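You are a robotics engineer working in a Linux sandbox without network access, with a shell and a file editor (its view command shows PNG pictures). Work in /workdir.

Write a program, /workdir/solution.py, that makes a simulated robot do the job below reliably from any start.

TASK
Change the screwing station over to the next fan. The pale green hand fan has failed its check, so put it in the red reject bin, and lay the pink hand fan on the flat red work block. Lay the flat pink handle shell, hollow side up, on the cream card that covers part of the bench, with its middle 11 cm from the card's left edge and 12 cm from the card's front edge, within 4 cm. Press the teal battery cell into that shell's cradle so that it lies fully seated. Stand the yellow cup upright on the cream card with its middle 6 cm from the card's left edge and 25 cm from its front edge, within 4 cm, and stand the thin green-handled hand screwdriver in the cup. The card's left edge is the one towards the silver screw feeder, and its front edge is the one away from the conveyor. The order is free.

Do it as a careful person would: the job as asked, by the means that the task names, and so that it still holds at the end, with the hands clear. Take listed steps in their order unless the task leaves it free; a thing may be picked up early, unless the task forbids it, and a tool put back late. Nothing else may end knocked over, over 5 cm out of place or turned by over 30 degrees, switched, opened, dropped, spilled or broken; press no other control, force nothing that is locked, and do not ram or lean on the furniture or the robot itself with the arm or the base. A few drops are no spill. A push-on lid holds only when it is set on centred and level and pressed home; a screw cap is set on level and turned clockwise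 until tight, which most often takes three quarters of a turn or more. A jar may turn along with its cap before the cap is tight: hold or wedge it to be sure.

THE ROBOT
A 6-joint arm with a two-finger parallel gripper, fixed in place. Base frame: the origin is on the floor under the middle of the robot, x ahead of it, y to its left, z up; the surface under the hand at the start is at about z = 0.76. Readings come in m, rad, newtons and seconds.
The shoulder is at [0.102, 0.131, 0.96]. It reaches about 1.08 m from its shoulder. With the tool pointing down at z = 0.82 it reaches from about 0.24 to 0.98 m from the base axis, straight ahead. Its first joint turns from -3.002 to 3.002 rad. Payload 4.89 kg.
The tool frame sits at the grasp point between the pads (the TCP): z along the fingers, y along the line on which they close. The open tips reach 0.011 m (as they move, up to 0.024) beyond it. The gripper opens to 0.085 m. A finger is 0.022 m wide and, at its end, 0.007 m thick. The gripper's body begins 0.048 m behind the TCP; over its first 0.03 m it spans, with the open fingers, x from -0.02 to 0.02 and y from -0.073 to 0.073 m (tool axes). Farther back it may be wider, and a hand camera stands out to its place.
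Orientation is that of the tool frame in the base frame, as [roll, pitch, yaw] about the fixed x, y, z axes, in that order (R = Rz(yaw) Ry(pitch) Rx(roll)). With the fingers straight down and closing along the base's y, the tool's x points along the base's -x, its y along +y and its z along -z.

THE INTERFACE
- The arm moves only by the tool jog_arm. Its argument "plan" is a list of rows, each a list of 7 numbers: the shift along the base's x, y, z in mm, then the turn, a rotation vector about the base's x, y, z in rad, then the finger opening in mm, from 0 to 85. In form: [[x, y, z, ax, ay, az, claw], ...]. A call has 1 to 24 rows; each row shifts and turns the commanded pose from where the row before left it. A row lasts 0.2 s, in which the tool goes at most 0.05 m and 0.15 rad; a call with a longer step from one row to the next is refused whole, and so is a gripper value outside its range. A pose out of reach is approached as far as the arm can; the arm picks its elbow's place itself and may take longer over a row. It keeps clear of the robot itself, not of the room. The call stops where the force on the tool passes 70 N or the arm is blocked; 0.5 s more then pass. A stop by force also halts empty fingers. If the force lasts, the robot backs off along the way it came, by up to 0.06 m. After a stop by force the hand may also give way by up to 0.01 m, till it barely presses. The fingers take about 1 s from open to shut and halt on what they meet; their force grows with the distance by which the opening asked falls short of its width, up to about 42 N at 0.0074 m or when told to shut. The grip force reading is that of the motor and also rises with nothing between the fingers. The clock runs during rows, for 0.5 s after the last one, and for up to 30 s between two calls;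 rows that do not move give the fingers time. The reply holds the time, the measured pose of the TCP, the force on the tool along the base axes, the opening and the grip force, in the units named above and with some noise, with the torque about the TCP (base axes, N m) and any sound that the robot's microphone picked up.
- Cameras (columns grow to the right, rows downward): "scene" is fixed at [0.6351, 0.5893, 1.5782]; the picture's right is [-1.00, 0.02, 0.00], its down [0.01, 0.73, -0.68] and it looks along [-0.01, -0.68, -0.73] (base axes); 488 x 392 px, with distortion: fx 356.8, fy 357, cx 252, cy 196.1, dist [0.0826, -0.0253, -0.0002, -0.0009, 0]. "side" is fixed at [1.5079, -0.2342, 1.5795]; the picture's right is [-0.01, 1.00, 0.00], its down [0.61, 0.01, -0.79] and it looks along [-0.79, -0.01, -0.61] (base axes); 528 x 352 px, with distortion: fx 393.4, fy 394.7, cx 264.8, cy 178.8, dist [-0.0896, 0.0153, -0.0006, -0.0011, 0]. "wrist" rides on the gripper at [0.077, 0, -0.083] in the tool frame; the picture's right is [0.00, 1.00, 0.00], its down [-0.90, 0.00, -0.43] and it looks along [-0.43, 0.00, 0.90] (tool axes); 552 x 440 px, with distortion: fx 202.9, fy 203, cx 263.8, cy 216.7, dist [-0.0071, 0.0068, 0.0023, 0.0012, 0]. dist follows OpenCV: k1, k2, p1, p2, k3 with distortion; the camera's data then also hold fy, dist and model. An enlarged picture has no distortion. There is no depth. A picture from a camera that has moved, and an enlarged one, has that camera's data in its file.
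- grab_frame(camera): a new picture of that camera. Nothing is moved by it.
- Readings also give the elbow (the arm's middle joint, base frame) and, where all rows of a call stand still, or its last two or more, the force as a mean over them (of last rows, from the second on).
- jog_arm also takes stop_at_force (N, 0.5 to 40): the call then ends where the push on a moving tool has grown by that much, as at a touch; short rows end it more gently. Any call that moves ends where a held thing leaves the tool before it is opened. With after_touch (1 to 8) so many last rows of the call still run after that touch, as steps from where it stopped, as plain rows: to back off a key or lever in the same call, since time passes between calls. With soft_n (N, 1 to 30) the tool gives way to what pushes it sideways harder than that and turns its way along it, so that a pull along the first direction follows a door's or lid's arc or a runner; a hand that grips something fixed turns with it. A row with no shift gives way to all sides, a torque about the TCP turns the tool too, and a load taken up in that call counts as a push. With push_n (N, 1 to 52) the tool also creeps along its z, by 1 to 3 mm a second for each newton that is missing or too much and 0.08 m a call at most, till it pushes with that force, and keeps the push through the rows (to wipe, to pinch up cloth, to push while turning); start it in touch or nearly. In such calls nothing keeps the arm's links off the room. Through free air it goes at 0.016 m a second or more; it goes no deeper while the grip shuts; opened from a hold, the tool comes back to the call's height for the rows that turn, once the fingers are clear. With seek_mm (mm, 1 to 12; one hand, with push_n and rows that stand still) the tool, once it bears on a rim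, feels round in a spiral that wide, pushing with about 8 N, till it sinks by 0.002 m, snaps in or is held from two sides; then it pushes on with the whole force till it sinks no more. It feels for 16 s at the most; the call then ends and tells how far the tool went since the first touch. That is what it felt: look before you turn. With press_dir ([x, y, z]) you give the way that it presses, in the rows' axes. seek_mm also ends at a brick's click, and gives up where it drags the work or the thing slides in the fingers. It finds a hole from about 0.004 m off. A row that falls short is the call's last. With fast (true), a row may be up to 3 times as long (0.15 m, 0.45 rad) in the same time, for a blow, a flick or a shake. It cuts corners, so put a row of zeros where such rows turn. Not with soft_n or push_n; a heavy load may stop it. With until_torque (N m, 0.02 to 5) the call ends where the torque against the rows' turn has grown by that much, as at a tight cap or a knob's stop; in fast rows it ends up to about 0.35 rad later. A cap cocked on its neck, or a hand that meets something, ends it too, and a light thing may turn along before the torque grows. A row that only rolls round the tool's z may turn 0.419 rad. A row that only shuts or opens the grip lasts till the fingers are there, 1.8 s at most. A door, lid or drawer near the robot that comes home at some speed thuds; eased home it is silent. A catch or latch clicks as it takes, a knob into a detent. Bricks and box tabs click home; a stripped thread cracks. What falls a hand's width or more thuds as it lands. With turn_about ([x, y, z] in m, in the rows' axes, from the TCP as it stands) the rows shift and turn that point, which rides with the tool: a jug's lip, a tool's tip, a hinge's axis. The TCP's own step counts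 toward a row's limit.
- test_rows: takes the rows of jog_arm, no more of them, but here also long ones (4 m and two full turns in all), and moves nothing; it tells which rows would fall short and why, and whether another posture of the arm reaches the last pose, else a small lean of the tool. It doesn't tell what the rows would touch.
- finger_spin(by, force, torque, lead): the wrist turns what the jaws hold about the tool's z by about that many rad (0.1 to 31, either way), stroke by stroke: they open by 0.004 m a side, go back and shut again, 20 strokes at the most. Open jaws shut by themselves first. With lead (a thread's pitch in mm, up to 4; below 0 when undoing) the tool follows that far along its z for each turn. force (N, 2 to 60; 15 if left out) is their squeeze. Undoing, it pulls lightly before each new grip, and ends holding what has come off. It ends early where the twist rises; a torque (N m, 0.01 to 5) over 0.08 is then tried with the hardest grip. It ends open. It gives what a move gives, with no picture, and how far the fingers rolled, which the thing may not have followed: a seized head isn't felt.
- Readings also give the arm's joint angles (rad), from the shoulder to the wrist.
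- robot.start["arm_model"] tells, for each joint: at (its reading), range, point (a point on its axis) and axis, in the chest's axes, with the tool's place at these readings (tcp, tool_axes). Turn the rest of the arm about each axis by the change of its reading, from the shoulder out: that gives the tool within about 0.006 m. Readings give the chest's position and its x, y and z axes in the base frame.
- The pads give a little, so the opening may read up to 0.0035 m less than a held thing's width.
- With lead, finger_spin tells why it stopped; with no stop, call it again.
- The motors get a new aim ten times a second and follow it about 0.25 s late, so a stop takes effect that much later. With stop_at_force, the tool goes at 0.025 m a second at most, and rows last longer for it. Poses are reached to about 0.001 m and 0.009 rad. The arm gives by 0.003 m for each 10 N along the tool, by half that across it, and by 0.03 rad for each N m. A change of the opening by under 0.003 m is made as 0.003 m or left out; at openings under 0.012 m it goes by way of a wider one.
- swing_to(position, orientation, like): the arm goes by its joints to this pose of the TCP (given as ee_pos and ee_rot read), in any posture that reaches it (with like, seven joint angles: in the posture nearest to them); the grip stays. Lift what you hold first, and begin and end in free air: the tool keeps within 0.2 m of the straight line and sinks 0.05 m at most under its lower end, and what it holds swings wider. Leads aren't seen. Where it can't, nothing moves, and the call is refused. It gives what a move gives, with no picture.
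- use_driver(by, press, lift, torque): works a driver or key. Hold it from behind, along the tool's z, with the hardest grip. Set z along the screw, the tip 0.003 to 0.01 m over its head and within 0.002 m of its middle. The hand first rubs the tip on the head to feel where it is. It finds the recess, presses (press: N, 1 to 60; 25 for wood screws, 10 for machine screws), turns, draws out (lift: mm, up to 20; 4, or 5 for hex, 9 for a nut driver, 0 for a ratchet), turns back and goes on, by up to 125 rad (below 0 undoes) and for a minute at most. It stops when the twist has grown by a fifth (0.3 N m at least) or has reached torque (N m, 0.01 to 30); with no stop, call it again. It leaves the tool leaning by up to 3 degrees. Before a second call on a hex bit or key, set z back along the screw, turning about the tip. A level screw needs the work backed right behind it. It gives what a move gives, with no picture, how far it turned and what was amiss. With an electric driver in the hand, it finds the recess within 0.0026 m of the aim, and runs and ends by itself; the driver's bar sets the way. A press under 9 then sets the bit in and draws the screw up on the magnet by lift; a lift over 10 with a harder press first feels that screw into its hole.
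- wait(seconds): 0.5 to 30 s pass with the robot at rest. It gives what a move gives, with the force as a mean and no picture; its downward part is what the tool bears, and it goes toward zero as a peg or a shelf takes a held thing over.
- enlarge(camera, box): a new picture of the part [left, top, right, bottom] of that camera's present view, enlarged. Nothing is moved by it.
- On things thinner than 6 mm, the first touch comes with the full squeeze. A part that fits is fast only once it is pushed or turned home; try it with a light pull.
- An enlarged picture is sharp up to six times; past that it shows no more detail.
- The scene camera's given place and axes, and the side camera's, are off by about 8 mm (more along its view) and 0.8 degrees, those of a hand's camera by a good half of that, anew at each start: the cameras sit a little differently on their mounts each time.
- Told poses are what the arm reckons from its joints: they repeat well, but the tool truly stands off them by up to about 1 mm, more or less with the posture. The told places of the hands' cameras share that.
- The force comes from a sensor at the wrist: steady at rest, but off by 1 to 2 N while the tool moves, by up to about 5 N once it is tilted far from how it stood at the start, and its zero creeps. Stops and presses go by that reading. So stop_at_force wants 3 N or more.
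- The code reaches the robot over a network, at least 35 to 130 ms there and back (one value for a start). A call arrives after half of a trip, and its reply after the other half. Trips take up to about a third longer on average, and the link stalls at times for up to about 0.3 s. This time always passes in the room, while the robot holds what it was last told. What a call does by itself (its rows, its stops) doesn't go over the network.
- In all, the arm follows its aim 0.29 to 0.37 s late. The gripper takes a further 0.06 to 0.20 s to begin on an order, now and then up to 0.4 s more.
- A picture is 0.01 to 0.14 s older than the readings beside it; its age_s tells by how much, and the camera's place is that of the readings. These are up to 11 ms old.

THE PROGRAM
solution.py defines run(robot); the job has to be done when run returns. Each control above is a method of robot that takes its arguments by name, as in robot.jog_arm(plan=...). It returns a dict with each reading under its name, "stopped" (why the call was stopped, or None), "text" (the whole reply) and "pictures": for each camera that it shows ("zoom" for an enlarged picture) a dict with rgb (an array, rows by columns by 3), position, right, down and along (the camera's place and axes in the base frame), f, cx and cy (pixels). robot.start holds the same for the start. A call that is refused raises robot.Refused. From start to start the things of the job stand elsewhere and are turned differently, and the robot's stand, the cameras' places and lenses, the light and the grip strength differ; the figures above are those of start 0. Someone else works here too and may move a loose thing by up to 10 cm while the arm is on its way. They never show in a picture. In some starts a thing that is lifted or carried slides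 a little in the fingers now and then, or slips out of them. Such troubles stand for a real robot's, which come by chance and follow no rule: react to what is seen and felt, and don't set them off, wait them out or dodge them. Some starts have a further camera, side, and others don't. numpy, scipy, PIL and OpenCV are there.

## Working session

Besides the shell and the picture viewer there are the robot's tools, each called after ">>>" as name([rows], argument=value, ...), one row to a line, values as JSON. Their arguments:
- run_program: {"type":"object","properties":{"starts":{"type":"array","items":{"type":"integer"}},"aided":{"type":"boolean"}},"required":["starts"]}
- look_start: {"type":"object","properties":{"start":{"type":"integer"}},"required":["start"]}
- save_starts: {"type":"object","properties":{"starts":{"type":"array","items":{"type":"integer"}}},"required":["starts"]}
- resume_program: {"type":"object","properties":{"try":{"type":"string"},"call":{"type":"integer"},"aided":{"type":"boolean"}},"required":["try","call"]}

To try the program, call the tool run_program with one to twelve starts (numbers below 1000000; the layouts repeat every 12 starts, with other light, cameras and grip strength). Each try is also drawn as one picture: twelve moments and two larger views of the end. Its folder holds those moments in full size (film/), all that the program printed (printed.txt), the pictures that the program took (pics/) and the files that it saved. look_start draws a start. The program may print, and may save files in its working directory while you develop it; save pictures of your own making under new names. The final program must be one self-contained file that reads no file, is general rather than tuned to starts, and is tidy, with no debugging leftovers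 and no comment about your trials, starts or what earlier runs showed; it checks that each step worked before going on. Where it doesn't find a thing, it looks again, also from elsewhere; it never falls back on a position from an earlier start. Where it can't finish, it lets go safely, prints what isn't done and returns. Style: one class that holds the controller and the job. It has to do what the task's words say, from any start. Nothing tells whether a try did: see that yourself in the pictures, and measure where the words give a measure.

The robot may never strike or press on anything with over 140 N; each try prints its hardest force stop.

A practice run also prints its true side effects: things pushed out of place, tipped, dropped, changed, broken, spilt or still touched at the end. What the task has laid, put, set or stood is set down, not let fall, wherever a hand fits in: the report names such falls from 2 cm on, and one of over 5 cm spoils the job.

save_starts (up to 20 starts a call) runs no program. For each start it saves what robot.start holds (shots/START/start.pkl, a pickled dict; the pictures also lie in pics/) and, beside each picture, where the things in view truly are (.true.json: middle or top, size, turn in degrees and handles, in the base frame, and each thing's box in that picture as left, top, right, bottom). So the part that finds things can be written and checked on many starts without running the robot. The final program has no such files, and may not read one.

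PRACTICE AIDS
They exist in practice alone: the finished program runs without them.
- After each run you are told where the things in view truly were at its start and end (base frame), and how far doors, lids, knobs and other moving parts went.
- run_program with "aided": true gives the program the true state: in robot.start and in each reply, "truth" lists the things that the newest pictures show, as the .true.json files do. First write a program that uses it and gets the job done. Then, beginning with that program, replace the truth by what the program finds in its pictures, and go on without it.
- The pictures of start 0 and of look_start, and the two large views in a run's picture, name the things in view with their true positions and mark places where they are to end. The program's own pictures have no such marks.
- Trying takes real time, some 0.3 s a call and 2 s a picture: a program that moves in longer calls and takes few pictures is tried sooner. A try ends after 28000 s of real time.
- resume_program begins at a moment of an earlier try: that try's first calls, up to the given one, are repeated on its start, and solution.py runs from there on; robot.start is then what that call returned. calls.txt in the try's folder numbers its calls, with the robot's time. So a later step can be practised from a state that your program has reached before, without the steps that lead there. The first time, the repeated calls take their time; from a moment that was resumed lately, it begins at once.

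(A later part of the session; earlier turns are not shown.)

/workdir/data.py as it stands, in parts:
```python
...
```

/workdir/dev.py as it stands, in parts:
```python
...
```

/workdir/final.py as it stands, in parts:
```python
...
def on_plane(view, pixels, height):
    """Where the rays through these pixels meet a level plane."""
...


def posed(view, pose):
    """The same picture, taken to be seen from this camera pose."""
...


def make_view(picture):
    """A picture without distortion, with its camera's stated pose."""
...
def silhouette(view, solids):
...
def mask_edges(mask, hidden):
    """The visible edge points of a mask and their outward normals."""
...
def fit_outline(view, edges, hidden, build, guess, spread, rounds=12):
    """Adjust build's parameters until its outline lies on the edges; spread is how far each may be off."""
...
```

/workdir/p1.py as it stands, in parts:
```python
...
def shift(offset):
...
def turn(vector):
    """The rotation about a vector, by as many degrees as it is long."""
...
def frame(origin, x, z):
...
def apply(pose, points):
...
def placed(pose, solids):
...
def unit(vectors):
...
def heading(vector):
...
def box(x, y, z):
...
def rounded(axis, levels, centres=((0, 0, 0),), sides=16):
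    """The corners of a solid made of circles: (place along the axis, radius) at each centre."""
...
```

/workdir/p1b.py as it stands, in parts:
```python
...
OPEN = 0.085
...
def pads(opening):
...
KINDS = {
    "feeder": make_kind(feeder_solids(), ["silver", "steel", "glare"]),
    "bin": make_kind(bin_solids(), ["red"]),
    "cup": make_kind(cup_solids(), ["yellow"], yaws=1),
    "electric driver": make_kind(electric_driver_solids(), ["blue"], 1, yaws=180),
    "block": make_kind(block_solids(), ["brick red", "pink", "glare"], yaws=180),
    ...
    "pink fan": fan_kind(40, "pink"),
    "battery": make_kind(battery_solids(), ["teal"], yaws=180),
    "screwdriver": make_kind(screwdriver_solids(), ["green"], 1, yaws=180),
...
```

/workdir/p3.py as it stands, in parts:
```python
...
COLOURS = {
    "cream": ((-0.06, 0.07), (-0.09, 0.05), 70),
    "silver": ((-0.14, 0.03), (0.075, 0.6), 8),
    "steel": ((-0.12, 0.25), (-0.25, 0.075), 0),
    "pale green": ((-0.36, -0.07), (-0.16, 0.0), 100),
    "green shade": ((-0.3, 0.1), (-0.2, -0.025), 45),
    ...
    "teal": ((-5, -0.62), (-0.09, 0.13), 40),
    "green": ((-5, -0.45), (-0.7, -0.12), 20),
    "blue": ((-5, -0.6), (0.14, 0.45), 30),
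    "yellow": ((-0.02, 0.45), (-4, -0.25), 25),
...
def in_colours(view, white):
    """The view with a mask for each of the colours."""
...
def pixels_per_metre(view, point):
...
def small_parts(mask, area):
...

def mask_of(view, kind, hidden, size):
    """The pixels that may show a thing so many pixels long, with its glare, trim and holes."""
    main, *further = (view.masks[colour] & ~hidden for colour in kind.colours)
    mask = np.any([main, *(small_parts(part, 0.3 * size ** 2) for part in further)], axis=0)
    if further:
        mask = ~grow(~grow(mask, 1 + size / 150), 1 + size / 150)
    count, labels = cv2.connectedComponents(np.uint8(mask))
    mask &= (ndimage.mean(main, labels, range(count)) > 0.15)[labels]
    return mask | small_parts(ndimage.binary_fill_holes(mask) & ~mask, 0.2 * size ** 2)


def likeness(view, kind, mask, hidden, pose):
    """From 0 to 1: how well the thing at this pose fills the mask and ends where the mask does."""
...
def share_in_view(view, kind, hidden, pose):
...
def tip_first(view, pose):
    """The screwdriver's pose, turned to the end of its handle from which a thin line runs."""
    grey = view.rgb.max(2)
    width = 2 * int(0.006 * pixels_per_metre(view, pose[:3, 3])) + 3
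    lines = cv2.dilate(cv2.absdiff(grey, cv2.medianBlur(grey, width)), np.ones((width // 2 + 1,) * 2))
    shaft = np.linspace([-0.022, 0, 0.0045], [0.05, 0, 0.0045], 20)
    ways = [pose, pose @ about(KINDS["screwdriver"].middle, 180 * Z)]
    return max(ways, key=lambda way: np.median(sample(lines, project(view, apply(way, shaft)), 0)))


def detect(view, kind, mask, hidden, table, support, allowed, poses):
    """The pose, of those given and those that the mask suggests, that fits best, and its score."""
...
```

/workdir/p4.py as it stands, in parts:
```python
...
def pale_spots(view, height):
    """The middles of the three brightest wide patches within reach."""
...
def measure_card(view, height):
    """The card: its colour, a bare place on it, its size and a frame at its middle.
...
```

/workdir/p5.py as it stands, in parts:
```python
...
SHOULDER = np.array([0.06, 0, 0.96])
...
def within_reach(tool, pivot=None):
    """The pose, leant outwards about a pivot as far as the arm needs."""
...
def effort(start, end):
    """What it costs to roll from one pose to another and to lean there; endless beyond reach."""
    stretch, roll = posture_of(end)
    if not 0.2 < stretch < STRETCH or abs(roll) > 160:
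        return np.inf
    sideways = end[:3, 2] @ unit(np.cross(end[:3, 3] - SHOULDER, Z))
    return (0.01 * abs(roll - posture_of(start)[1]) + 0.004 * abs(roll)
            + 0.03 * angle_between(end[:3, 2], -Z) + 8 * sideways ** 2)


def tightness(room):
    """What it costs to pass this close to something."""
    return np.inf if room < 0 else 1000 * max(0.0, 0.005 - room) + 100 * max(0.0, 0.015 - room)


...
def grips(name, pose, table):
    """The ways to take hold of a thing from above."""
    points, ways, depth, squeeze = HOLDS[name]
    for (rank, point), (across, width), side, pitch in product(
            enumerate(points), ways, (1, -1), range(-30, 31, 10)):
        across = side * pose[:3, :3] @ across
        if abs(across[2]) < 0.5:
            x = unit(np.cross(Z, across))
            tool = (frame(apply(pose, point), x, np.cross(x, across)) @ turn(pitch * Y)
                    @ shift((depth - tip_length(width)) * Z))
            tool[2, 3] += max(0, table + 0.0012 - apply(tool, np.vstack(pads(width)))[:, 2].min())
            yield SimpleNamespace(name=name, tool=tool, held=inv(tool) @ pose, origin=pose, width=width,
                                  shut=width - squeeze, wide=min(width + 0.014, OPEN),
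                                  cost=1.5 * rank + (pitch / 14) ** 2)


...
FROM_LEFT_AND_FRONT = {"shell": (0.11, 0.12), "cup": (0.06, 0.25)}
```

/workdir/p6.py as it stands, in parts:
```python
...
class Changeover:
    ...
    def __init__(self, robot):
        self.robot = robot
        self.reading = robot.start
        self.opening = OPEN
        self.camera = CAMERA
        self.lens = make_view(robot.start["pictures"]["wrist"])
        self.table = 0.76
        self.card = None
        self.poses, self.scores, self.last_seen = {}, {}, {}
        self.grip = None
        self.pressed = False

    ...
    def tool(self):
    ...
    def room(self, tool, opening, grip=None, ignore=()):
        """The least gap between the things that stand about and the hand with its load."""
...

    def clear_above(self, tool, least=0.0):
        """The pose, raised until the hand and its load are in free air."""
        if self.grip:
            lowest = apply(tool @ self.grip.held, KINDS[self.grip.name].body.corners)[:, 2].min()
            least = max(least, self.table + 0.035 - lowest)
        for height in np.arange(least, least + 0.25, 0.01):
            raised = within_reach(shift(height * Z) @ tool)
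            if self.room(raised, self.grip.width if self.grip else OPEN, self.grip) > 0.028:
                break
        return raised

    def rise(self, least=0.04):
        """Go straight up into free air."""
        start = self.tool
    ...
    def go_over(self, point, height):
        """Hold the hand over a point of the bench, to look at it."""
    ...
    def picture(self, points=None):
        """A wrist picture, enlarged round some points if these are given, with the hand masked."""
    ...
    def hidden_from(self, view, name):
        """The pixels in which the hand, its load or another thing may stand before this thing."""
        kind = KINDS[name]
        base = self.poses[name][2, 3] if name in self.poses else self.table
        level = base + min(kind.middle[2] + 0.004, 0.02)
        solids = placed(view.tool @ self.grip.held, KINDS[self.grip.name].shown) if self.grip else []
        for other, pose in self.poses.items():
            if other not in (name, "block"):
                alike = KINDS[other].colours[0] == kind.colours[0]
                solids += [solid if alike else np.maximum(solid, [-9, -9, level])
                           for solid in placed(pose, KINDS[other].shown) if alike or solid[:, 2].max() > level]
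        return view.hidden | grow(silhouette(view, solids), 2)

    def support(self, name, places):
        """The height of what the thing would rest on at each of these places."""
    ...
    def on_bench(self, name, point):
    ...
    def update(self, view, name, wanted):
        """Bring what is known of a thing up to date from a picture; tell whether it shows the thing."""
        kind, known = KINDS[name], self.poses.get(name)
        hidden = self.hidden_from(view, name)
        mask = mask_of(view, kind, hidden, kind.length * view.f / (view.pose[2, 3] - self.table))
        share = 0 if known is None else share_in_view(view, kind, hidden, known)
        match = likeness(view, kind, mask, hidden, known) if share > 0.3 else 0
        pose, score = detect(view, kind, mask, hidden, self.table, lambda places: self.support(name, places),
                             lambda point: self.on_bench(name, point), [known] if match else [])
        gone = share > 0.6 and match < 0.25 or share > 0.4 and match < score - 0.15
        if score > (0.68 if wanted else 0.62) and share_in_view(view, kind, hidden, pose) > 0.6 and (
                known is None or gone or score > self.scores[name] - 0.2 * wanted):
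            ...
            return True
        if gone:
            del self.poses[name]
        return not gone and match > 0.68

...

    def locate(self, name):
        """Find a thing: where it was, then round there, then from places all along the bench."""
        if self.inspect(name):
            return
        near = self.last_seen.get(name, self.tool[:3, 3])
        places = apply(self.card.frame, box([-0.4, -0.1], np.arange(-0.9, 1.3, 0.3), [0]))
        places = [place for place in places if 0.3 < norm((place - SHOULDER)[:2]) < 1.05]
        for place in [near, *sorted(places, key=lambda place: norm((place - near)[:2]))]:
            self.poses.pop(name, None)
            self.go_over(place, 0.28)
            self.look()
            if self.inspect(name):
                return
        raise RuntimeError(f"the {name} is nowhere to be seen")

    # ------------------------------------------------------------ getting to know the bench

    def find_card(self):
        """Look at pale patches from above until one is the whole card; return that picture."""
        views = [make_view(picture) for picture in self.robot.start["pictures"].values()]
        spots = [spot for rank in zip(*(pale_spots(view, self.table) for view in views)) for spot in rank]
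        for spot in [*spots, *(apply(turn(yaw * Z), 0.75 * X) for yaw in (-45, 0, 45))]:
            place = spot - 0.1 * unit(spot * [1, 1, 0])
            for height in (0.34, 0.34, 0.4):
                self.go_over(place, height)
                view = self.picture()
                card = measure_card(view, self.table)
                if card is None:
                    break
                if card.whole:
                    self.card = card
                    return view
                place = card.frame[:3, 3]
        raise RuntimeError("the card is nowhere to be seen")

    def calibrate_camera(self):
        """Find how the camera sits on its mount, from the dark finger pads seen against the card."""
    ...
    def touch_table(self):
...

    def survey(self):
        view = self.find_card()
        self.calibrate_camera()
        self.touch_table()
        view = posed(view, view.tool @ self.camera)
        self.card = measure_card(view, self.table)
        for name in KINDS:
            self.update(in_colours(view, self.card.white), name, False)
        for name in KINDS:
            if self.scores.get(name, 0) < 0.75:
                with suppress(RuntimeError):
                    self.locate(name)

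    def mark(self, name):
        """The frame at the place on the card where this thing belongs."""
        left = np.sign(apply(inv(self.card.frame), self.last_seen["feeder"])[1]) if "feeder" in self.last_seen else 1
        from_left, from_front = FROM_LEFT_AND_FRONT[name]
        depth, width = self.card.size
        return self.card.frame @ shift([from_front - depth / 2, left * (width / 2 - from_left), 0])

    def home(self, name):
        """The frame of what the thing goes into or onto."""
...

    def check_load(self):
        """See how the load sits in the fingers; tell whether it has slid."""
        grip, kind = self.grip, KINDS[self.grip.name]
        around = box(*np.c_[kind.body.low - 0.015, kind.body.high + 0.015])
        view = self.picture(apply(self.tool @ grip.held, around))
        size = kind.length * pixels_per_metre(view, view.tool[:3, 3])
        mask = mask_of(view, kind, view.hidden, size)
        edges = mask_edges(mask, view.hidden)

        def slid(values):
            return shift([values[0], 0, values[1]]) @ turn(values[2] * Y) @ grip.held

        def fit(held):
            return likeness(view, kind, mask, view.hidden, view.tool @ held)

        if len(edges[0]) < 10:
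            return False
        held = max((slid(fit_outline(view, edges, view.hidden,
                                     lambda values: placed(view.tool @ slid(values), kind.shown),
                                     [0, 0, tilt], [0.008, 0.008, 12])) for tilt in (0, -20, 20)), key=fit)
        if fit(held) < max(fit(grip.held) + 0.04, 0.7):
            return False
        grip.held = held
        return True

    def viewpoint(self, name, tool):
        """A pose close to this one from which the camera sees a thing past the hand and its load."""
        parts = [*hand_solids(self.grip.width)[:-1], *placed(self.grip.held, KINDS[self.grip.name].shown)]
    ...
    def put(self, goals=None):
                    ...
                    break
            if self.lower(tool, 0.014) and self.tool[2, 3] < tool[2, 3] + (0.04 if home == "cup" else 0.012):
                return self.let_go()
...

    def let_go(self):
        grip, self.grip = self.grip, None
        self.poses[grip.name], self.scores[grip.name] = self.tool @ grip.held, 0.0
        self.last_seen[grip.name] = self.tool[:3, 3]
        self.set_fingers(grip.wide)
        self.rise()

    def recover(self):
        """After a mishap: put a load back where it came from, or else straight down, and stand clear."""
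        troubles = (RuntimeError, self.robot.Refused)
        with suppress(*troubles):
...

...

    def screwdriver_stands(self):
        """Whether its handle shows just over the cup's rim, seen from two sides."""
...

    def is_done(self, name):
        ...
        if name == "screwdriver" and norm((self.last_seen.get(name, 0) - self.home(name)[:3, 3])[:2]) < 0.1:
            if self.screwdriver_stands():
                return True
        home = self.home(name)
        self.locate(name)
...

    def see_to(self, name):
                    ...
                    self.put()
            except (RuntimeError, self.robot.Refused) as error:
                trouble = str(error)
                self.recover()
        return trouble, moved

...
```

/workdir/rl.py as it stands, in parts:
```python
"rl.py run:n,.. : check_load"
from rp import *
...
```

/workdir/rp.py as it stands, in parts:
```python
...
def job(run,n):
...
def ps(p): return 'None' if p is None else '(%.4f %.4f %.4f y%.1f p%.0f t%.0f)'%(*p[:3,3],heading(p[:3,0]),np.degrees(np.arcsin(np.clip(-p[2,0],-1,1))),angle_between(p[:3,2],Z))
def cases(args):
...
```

View /workdir/v/a.png

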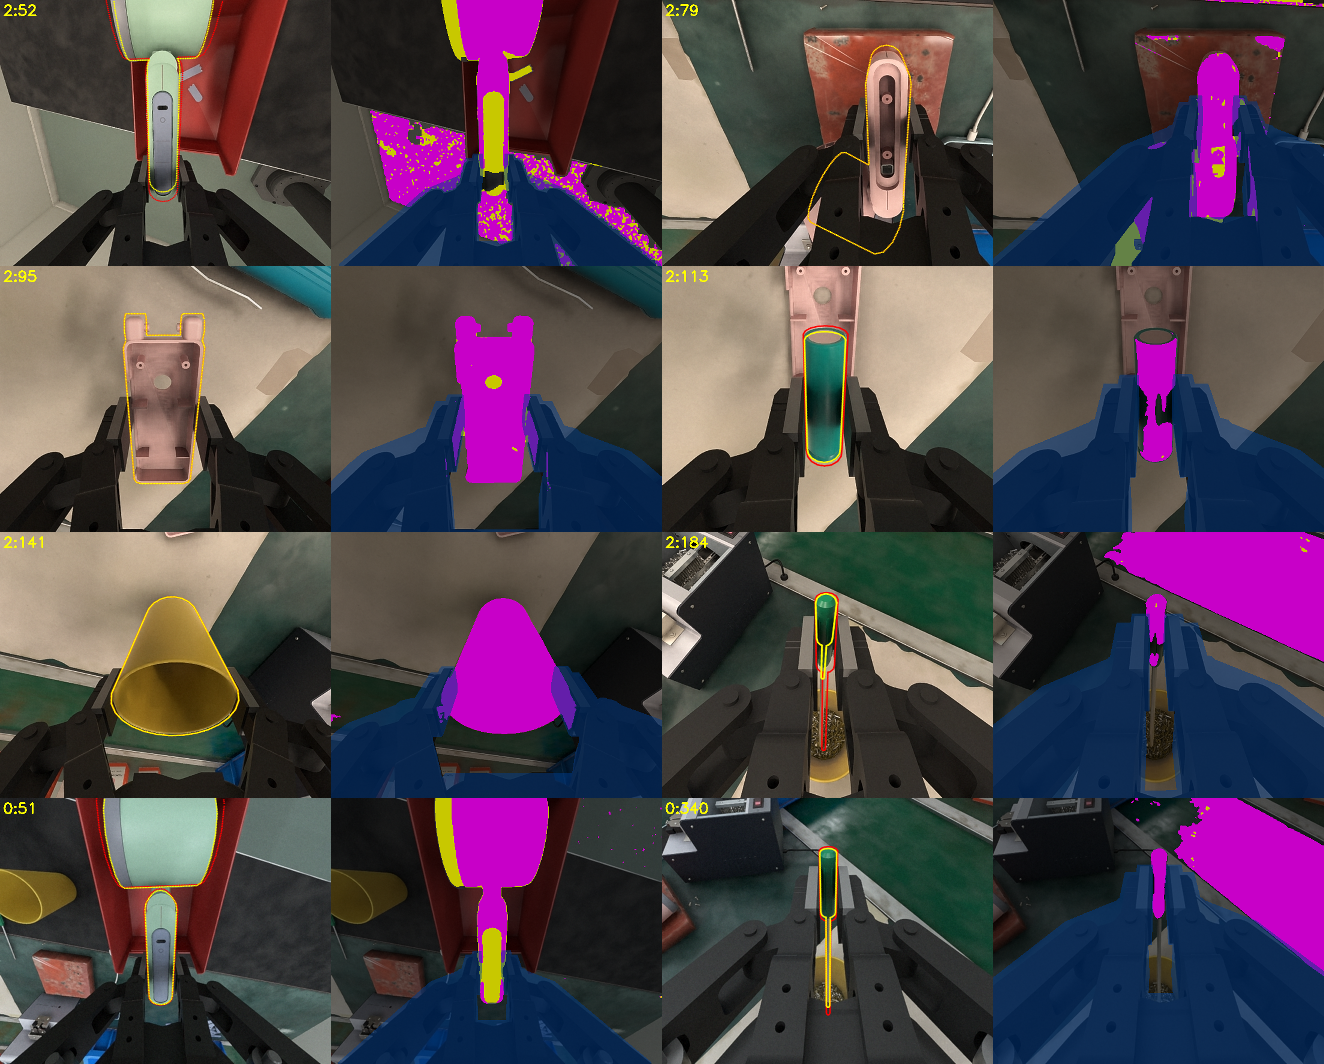

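```bash
cd /workdir && export OMP_NUM_THREADS=1 && cat > ed.py <<'E'
def sub(f,*pairs):
    s=open(f).read()
    for a,b in zip(pairs[::2],pairs[1::2]):
        assert s.count(a)==1,(f,s.count(a),a[:60]); s=s.replace(a,b)
    open(f,'w').write(s)
def redef(f,name,text):
    "replace a whole def (function or method)"
    import re
    s=open(f).read(); m=re.search(r'^( *)def %s\('%name,s,re.M); ind=m.group(1)
    e=re.compile(r'\n+(?= {0,%d}[^\s)\]])'%len(ind)).search(s,m.end())
    s=s[:m.start()]+text.strip('\n')+(s[e.start():] if e else '\n'); open(f,'w').write(s)
E
python - <<'E'
from ed import *
sub('p3.py','''    "green": ((-5, -0.45), (-0.7, -0.12), 20),
''','''    "teal shade": ((-5, -0.42), (-0.12, 0.15), 15),
    "green": ((-5, -0.45), (-0.7, -0.12), 20),
''')
sub('p1b.py','["teal"]','["teal", "teal shade"]')
sub('p5.py','''            tool[2, 3] += max(0, table + 0.0012 - apply(tool, np.vstack(pads(width)))[:, 2].min())
''','''            lift = max(0, table + 0.001 - apply(tool, np.vstack(pads(width)))[:, 2].min())
            tool[2, 3] += lift
''','cost=1.5 * rank + (pitch / 14) ** 2)','cost=1.5 * rank + (pitch / 14) ** 2 + 1500 * lift)',
'100 * max(0.0, 0.015 - room)','80 * max(0.0, 0.015 - room) + 30 * max(0.0, 0.028 - room)','abs(roll) > 160','abs(roll) > 165')
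sub('p6.py','''        self.poses, self.scores, self.last_seen = {}, {}, {}
''','''        self.poses, self.scores, self.last_seen = {}, {}, {}
        self.sure = set()
''')
redef('p6.py','clear_above','''
    def clear_above(self, tool, least=0.0):
        """The pose, raised until the hand and its load are in free air, above whatever is not yet found."""
        if self.grip:
            lowest = apply(tool @ self.grip.held, KINDS[self.grip.name].body.corners)[:, 2].min()
            unknown = [KINDS[name].body.high[2] for name in KINDS if name not in (*self.poses, self.grip.name)]
            least = max(least, self.table + max(unknown, default=0) + 0.03 - lowest)
        for height in np.arange(least, least + 0.25, 0.01):
            raised = within_reach(shift(height * Z) @ tool)
            if self.room(raised, self.grip.width if self.grip else OPEN, self.grip) > 0.028:
                break
        return raised
''')
redef('p6.py','update','''
    def note(self, name, pose, score):
        self.poses[name], self.scores[name] = pose, score
        self.last_seen[name] = apply(pose, KINDS[name].middle)

    def forget(self, name):
        self.poses.pop(name, None)
        self.sure.discard(name)

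    def update(self, view, name, wanted=False, leeway=0.0):
        """Bring what is known of a thing up to date from a picture; tell whether it shows the thing."""
        kind, known = KINDS[name], self.poses.get(name)
        hidden = self.hidden_from(view, name)
        mask = mask_of(view, kind, hidden, kind.length * view.f / (view.pose[2, 3] - self.table))
        share = 0 if known is None else share_in_view(view, kind, hidden, known)
        match = likeness(view, kind, mask, hidden, known) if share > 0.3 else 0
        pose, score = detect(view, kind, mask, hidden, self.table, lambda places: self.support(name, places),
                             lambda point: self.on_bench(name, point), [known] if match else [])
        gone = share > 0.6 and match < 0.25 or share > 0.4 and score > 0.62 and match < score - 0.15
        if score and share_in_view(view, kind, hidden, pose) > 0.6:
            enough = (0.68 if wanted else 0.62) - leeway
            if name in self.sure and not gone:
                enough = 0.5 if norm(apply(pose, kind.middle) - self.last_seen[name]) < 0.03 else 1
            if score > enough and (known is None or gone or score > self.scores[name] - 0.2 * wanted):
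                self.note(name, tip_first(view, pose) if name == "screwdriver" else pose, score)
                return True
        if gone:
            self.forget(name)
        return not gone and match > 0.68
''')
redef('p6.py','look','''
    def look(self, wanted=None, closely=True, leeway=0.0):
        """Look round, or closely at one thing; tell whether that thing was seen."""
        points = None
        if closely and wanted in self.poses:
            body = KINDS[wanted].body
            points = apply(self.poses[wanted], box(*np.c_[body.low - 0.015, body.high + 0.015]))
        view = self.picture(points)
        seen = [name for name in KINDS if not (self.grip and name == self.grip.name)
                and self.update(view, name, closely and name == wanted, leeway * (name == wanted))]
        return wanted in seen
''')
redef('p6.py','inspect','''
    def inspect(self, name, leeway=0.0):
        """Go over the place where a thing is thought to be; tell whether it is there."""
        for _ in range(3):
            if name not in self.poses:
                break
            middle = self.last_seen[name]
            self.go_over(middle, 0.14 + 1.3 * KINDS[name].body.high[2])
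            if not self.look(name, leeway=leeway):
                self.forget(name)
                self.look(name, False, leeway)
            elif norm(self.last_seen[name] - middle) < 0.03:
                self.sure.add(name)
                return True
        return False
''')
redef('p6.py','locate','''
    def locate(self, name):
        """Find a thing: where it was, then round there, then all along the bench, then less strictly."""
        if self.inspect(name):
            return
        near = self.last_seen.get(name, self.tool[:3, 3])
        places = apply(self.card.frame, box([-0.4, -0.1], np.arange(-0.3, 1.3, 0.3), [0]))
        places = [place for place in places if 0.3 < norm((place - SHOULDER)[:2]) < 1.05]
        places.sort(key=lambda place: norm((place - near)[:2]))
        for leeway, place in product((0, 0.14), [near, *places]):
            self.forget(name)
            self.go_over(place, 0.28)
            if self.look(name, False, leeway) and self.inspect(name, leeway):
                return
        self.forget(name)
        raise LookupError(f"the {name} is nowhere to be seen")
''')
redef('p6.py','find_card','''
    def find_card(self):
        """Look at pale patches from above until one is the whole card; return that picture."""
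        views = [make_view(picture) for picture in self.robot.start["pictures"].values()]
        spots = [spot for rank in zip(*(pale_spots(view, self.table) for view in views)) for spot in rank]
        for spot in [*spots, *(apply(turn(yaw * Z), 0.75 * X) for yaw in (-45, 0, 45))]:
            place = spot - 0.1 * unit(spot * [1, 1, 0])
            for height in (0.34, 0.34, 0.37, 0.4):
                self.go_over(place, height)
                view = self.picture()
                card = measure_card(view, self.table)
                if card is None:
                    break
                if card.whole and norm((card.frame[:3, 3] - place)[:2]) < 0.04:
                    self.card = card
                    return view
                place = card.frame[:3, 3]
        raise LookupError("the card is nowhere to be seen")
''')
redef('p6.py','survey','''
    def survey(self):
        view = self.find_card()
        self.calibrate_camera()
        self.touch_table()
        view = posed(view, view.tool @ self.camera)
        self.card = measure_card(view, self.table)
        for name in KINDS:
            self.update(in_colours(view, self.card.white), name)
        self.forget("feeder")
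        self.last_seen["feeder"] = apply(self.card.frame, [*(self.card.size * [0.2, 0.7]), 0])
        for name in KINDS:
            if name not in self.poses or self.scores[name] < 0.75:
                with suppress(LookupError):
                    self.locate(name)
        feeder = self.poses.get("feeder", self.card.frame @ shift(Y))
        self.card.left = np.sign((inv(self.card.frame) @ feeder)[1, 3])
''')
redef('p6.py','mark','''
    def mark(self, name):
        """The frame at the place on the card where this thing belongs."""
        from_left, from_front = FROM_LEFT_AND_FRONT[name]
        depth, width = self.card.size
        return self.card.frame @ shift([from_front - depth / 2, self.card.left * (width / 2 - from_left), 0])
''')
redef('p6.py','check_load','''
    def check_load(self):
        """See how the load sits in the fingers; tell whether it has slid."""
        grip, kind = self.grip, KINDS[self.grip.name]
        around = box(*np.c_[kind.body.low - 0.015, kind.body.high + 0.015])
        view = self.picture(apply(self.tool @ grip.held, around))
        hidden = view.hidden | silhouette(view, [apply(view.tool, np.vstack(pads(grip.width)))])
        mask = mask_of(view, kind, view.hidden, kind.length * pixels_per_metre(view, view.tool[:3, 3]))
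        edges = mask_edges(mask, hidden)

        def slid(values):
            return shift([values[0], 0, values[1]]) @ turn(values[2] * Y) @ grip.held

        def fit(held):
            return likeness(view, kind, mask, hidden, view.tool @ held)

        if len(edges[0]) < 10:
            return False
        held = max((slid(fit_outline(view, edges, hidden,
                                     lambda values: placed(view.tool @ slid(values), kind.shown),
                                     [0, 0, tilt], [0.008, 0.003, 12])) for tilt in (0, -20, 20)), key=fit)
        self.dbg = '%.2f %.2f' % (fit(grip.held), fit(held))
        if fit(held) < max(fit(grip.held) + 0.15, 0.7):
            return False
        grip.held = held
        return True
''')
sub('p6.py','''        del self.poses[name]
        self.rise(0.03)''','''        self.forget(name)
        self.rise(0.03)''',
'''        self.poses[grip.name], self.scores[grip.name] = self.tool @ grip.held, 0.0
        self.last_seen[grip.name] = self.tool[:3, 3]
''','''        self.note(grip.name, self.tool @ grip.held, 0.0)
        self.sure.add(grip.name)
''','troubles = (RuntimeError, self.robot.Refused)','troubles = (RuntimeError, LookupError, self.robot.Refused)',
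'''        base = self.poses[name][2, 3] if name in self.poses else self.table
''','''        base = max(self.poses[name][2, 3], self.table) if name in self.poses else self.table
''','''            except (RuntimeError, self.robot.Refused) as error:
                trouble = str(error)
                self.recover()
''','''            except (RuntimeError, LookupError, self.robot.Refused) as error:
                trouble = str(error)
                self.recover()
                if isinstance(error, LookupError):
                    break
''','''        except (RuntimeError, self.robot.Refused) as error:
            print(f"Nothing''','''        except (RuntimeError, LookupError, self.robot.Refused) as error:
            print(f"Nothing''',
'''            if self.screwdriver_stands():
                return True
''','''            if self.find_at_cup():
                return self.poses[name][2, 0] < -0.5
''','(0.04 if home == "cup" else 0.012)','(0.02 if home == "cup" else 0.012)')
redef('p6.py','screwdriver_stands','''
    def find_at_cup(self):
        """Look from two sides for the screwdriver in the cup or across its rim; tell whether it is there."""
        cup, kind = self.home("screwdriver")[:3, 3], KINDS["screwdriver"]
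        space = rounded(Z, [(0.1, 0.08), (0.16, 0.08)], [cup])
        heights = cup[2] + np.arange(0, 0.17, 0.001)
        sights, rays = [], []
        for side in (-0.07, 0.07):
            self.go_over(cup + side * unit(np.cross(cup - SHOULDER, Z)), 0.27)
            view = self.picture(space)
            handle = small_parts(view.masks["green"], 0.0012 * pixels_per_metre(view, cup + 0.12 * Z) ** 2)
            handle = largest_part(handle & silhouette(view, [space]) & ~view.hidden)
            if not handle.any():
                return False
            sights.append((view, handle))
            middle = [ndimage.center_of_mass(handle)[::-1]]
            rays.append(np.vstack([on_plane(view, middle, height) for height in heights]))
        middle = np.mean(rays, axis=0)[norm(rays[0] - rays[1], axis=1).argmin()]

        def fit(pose):
            return np.mean([likeness(view, kind, handle, view.hidden, pose) for view, handle in sights])

        pose = max((shift(middle) @ turn(yaw * Z) @ turn(pitch * Y) @ shift(-kind.middle)
                    for yaw, pitch in product(range(0, 360, 4), (0, 58))), key=fit)
        self.dbg = '%.2f %s' % (fit(pose), (middle - cup).round(3))
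        if fit(pose) < 0.5 or middle[2] < cup[2] + 0.085:
            return False
        self.note("screwdriver", tip_first(view, pose), 1.0 if pose[2, 0] < -0.5 else 0.0)
        self.sure.add("screwdriver")
        return True
''')
sub('p3.py','''def mask_of(''','''def largest_part(mask):
    labels, _ = ndimage.label(mask)
    return labels == 1 + np.bincount(labels.ravel(), minlength=2)[1:].argmax()


def mask_of(''','''    grey = view.rgb.max(2)
    width''','''    if abs(pose[2, 0]) > 0.5:
        return pose
    grey = view.rgb.max(2)
    width''')
E
python rl.py 007.2:52,54,79,95,113,115,141,184 007.0:51,72,275,293,317,340
cat > rc.py <<'E'
from rp import *
for a in sys.argv[1:]:
    c=list(cases([a])); vs=[job(*q) for q in c]; J=vs[0][0]; it=iter(vs); J.go_over=lambda *a:0; J.picture=lambda *a:next(it)[1]
    print(a,J.find_at_cup(),getattr(J,'dbg',''),ps(J.poses.get('screwdriver')))
E
python rc.py 007.2:194,196 007.0:348,350; python rm.py green=007.2:60,40 shell=007.2:345 batt=007.2:120 feeder=007.0:25,14 feeder=007.2:10,11
```

```text
007_start2 52 green fan False [0. 0. 0.] 0.0 0.77 0.84
007_start2 54 green fan False [ 0. -0. -0.] 0.0 0.87 0.88
007_start2 79 pink fan False [0. 0. 0.] 0.0 0.90 0.95
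007_start2 95 shell False [0. 0. 0.] 0.0 0.92 0.95
007_start2 113 battery False [0. 0. 0.] 0.0 0.68 0.75
007_start2 115 battery False [0. 0. 0.] -0.0 0.92 0.98
007_start2 141 cup False [ 0. -0.  0.] -0.0 0.96 0.99
007_start2 184 screwdriver False [-0. -0.  0.] -0.0 0.61 0.72
007_start0 51 green fan False [0. 0. 0.] 0.0 0.90 0.97
007_start0 72 pink fan False [0. 0. 0.] 0.0 0.90 0.92
007_start0 275 shell False [0. 0. 0.] 0.0 0.90 0.95
007_start0 293 battery False [0. 0. 0.] 0.0 0.68 0.75
007_start0 317 cup False [0. 0. 0.] 0.0 0.92 0.98
007_start0 340 screwdriver False [0. 0. 0.] 0.0 0.73 0.83
007.2:194,196 True 0.79 [ 0.035 -0.001  0.103] (0.7825 -0.5394 0.8592 y168.0 p-0 t0)
007.0:348,350 True 0.71 [0.041 0.    0.121] (0.7778 -0.5183 0.8332 y180.0 p58 t58)
007_start2 60 green fan (0.9835 0.2866 0.7820 y-31.0 p8 t13) 0.76 known (0.9902 0.2824 0.7820 y-35.0 p8 t13) [197. 177. 153.]
007_start2 40 green fan (0.8818 -0.2472 0.7902 y-134.5 p-0 t0) 0.92 known (0.8809 -0.2470 0.7902 y-134.2 p-0 t0) [197. 177. 153.]
007_start2 345 shell (0.6747 -0.4863 0.7602 y166.7 p-0 t0) 0.93 known (0.6761 -0.4878 0.7602 y167.4 p-0 t0) [197. 177. 153.]
007_start2 120 battery (0.6857 -0.4908 0.7552 y166.9 p0 t0) 0.94 known (0.6879 -0.4963 0.7552 y165.8 p0 t0) [197. 177. 153.]
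007_start0 25 feeder (0.9692 -0.3900 0.7606 y134.8 p-0 t0) 0.76 known None [159. 157. 148.]
007_start0 14 feeder (0.9087 -0.3304 0.7606 y-31.9 p-0 t0) 0.50 known None [159. 157. 148.]
007_start2 10 feeder (1.0081 -0.4189 0.7602 y136.8 p-0 t0) 0.79 known (0.9905 -0.4501 0.7602 y-1.6 p-0 t0) [197. 177. 153.]
007_start2 11 feeder (1.0068 -0.3767 0.7602 y46.2 p-0 t0) 0.67 known None [197. 177. 153.]
```

View /workdir/v/a.png

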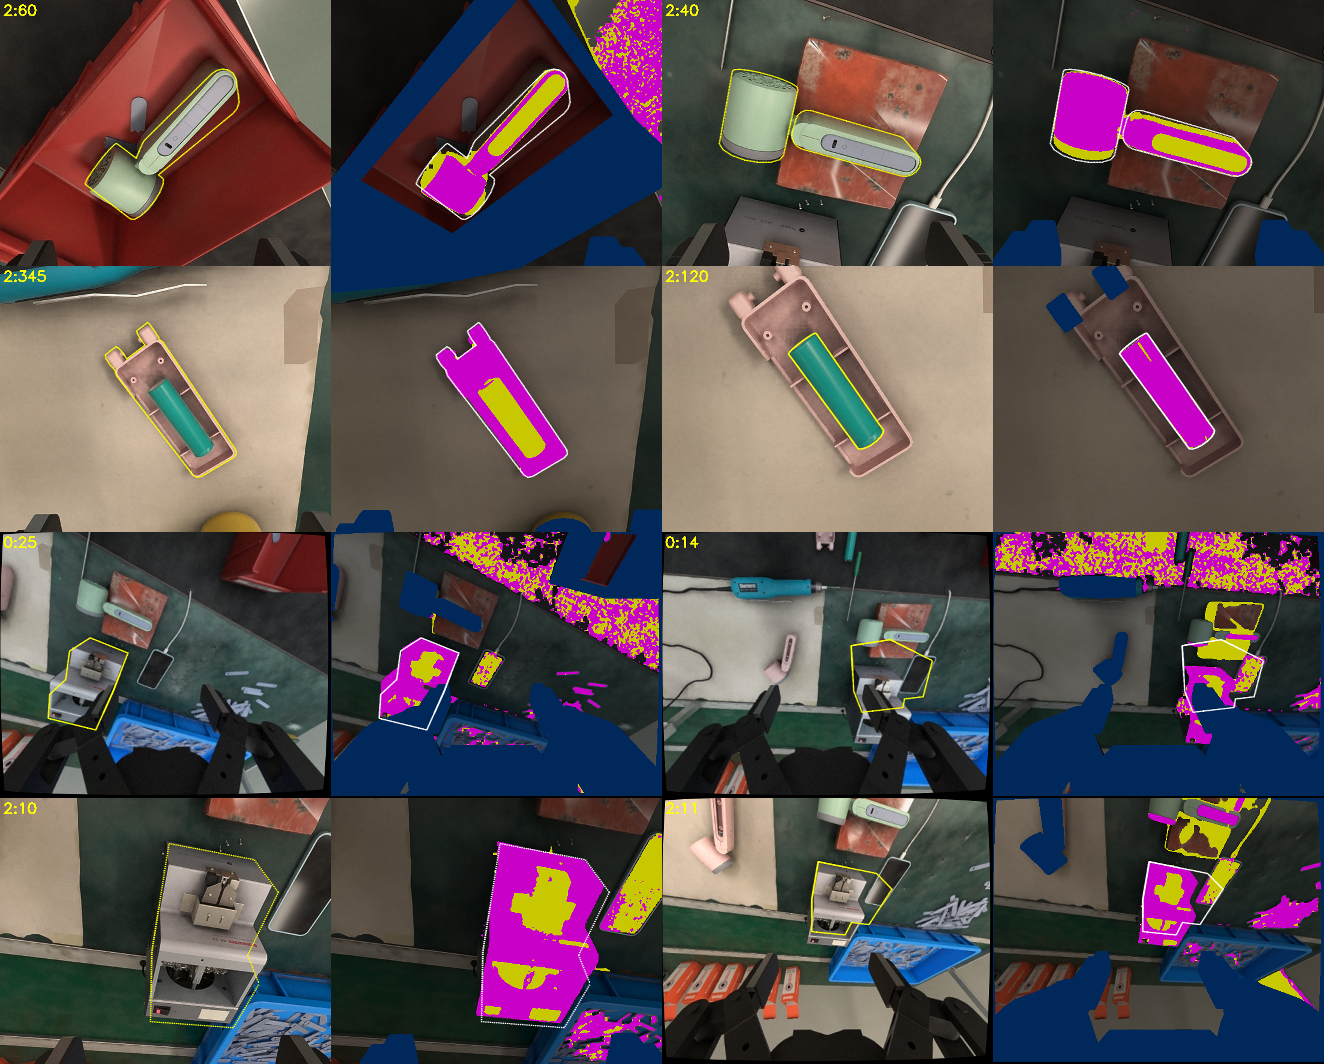

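```bash
cd /workdir && export OMP_NUM_THREADS=1 && cat > c2.py <<'E'
from dev import *
from multiprocessing import Pool
VAR={'wide':(((-0.14, 0.03), (0.075, 0.6), 8),((-0.12, 0.25), (-0.25, 0.075), 0)),
'none':(((-0.14, 0.03), (0.075, 0.6), 0),((9,9), (9,9), 0)),
'none.4':(((-0.4, 0.03), (0.085, 0.6), 0),((9,9), (9,9), 0)),
'narrow':(((-0.14, 0.03), (0.075, 0.6), 0),((-0.06, 0.12), (-0.08, 0.075), 50)),
'warm':(((-0.14, 0.03), (0.075, 0.6), 0),((-0.02, 0.15), (-0.2, 0.06), 0)),
'main':(((-0.14, 0.1), (0.04, 0.6), 0),((9,9), (9,9), 0)),
}
def one(d):
    V,T,w=views(d); card=T['card'][0]; back=np.array([.7071,-.7071,0]); out=[]; kind=KINDS['feeder']
    tp=shift([*T['feeder'][0][:2],.76])@turn(135*Z)
    for n,v in V.items():
        sh=share_in_view(v,kind,v.hidden,tp)
        if sh<.6: continue
        row=[]
        for k,(a,b) in VAR.items():
            COLOURS['silver'],COLOURS['steel']=a,b; in_colours(v,w)
            m=mask_of(v,kind,v.hidden,kind.length*v.f/(v.pose[2,3]-.76))
            p,s=detect(v,kind,m,v.hidden,.76,lambda p:.76,lambda s:-.2<(s-card)@back<.2 and norm(s[:2])<1.3,[])
            ok=p is not None and norm((p-tp)[:2,3])<.015 and abs(heading(p[:3,0])-135)<10
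            row.append('%.2f%s'%(s+.4*(1-sh),' ' if ok else '!'))
        out.append('%s %-8s %.2f  '%(d[14:],n,sh)+'  '.join(row))
    return out
print(list(VAR)); print('\n'.join(sum(Pool(2).map(one,sorted(ref)),[])))
E
python c2.py
```

```text
['wide', 'none', 'none.4', 'narrow', 'warm', 'main']
0 cardw    0.99  0.70!  0.74!  0.68!  0.72!  0.74!  0.73!
0 midw     0.96  0.77!  0.92   0.90   0.91   0.91   0.93 
0 greenhi  0.62  0.64!  0.78!  0.70   0.92!  0.92!  0.81!
25 cardw    1.00  0.71   0.71   0.65!  0.71   0.00!  0.70 
25 midw     1.00  0.87   0.86   0.85   0.87   0.86   0.83 
25 greenhi  0.67  0.56!  0.77!  0.75!  0.92!  0.93!  0.80!
26 cardw    1.00  0.75   0.78   0.71!  0.78   0.77   0.76 
26 midw     1.00  0.90   0.89   0.39!  0.90   0.89   0.87 
27 cardw    1.00  0.72   0.76   0.68!  0.76   0.75   0.73 
27 midw     1.00  0.78!  0.87   0.87!  0.87   0.87   0.85 
28 cardw    0.99  0.64!  0.63!  0.69!  0.69   0.61!  0.68!
28 midw     0.94  0.85   0.92   0.89   0.89   0.91   0.91 
28 greenhi  0.62  0.51!  0.81!  0.73   0.92!  0.92!  0.85!
29 cardw    1.00  0.74   0.73!  0.65!  0.73   0.73   0.71 
29 midw     1.00  0.83!  0.90   0.86   0.90   0.89   0.88 
29 greenhi  0.65  0.62!  0.75!  0.72!  0.91!  0.92!  0.77!
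30 cardw    1.00  0.70!  0.71   0.77   0.71   0.74   0.70!
30 midw     1.00  0.80   0.86   0.85   0.86   0.85   0.85 
31 cardw    0.99  0.72!  0.71!  0.66!  0.73   0.71!  0.74 
31 midw     1.00  0.91   0.89   0.88   0.89   0.89   0.89 
32 cardw    1.00  0.69!  0.71!  0.74   0.70!  0.71!  0.69 
32 midw     1.00  0.88   0.89   0.89   0.87   0.88   0.89 
32 greenhi  0.67  0.89!  0.79!  0.77!  0.93!  0.93!  0.81!
33 cardw    0.99  0.71   0.69!  0.67!  0.74   0.75   0.73 
33 midw     0.96  0.85   0.92   0.91   0.92   0.92   0.93 
34 cardw    0.99  0.79   0.72   0.78   0.77   0.73   0.74 
34 midw     0.96  0.92   0.91   0.88   0.89   0.90   0.91 
35 cardw    0.99  0.68!  0.64!  0.62!  0.67!  0.62!  0.55!
35 midw     1.00  0.83   0.87   0.87   0.86   0.87   0.88 
35 greenhi  0.66  0.55!  0.79!  0.77!  0.90!  0.90!  0.82!
```

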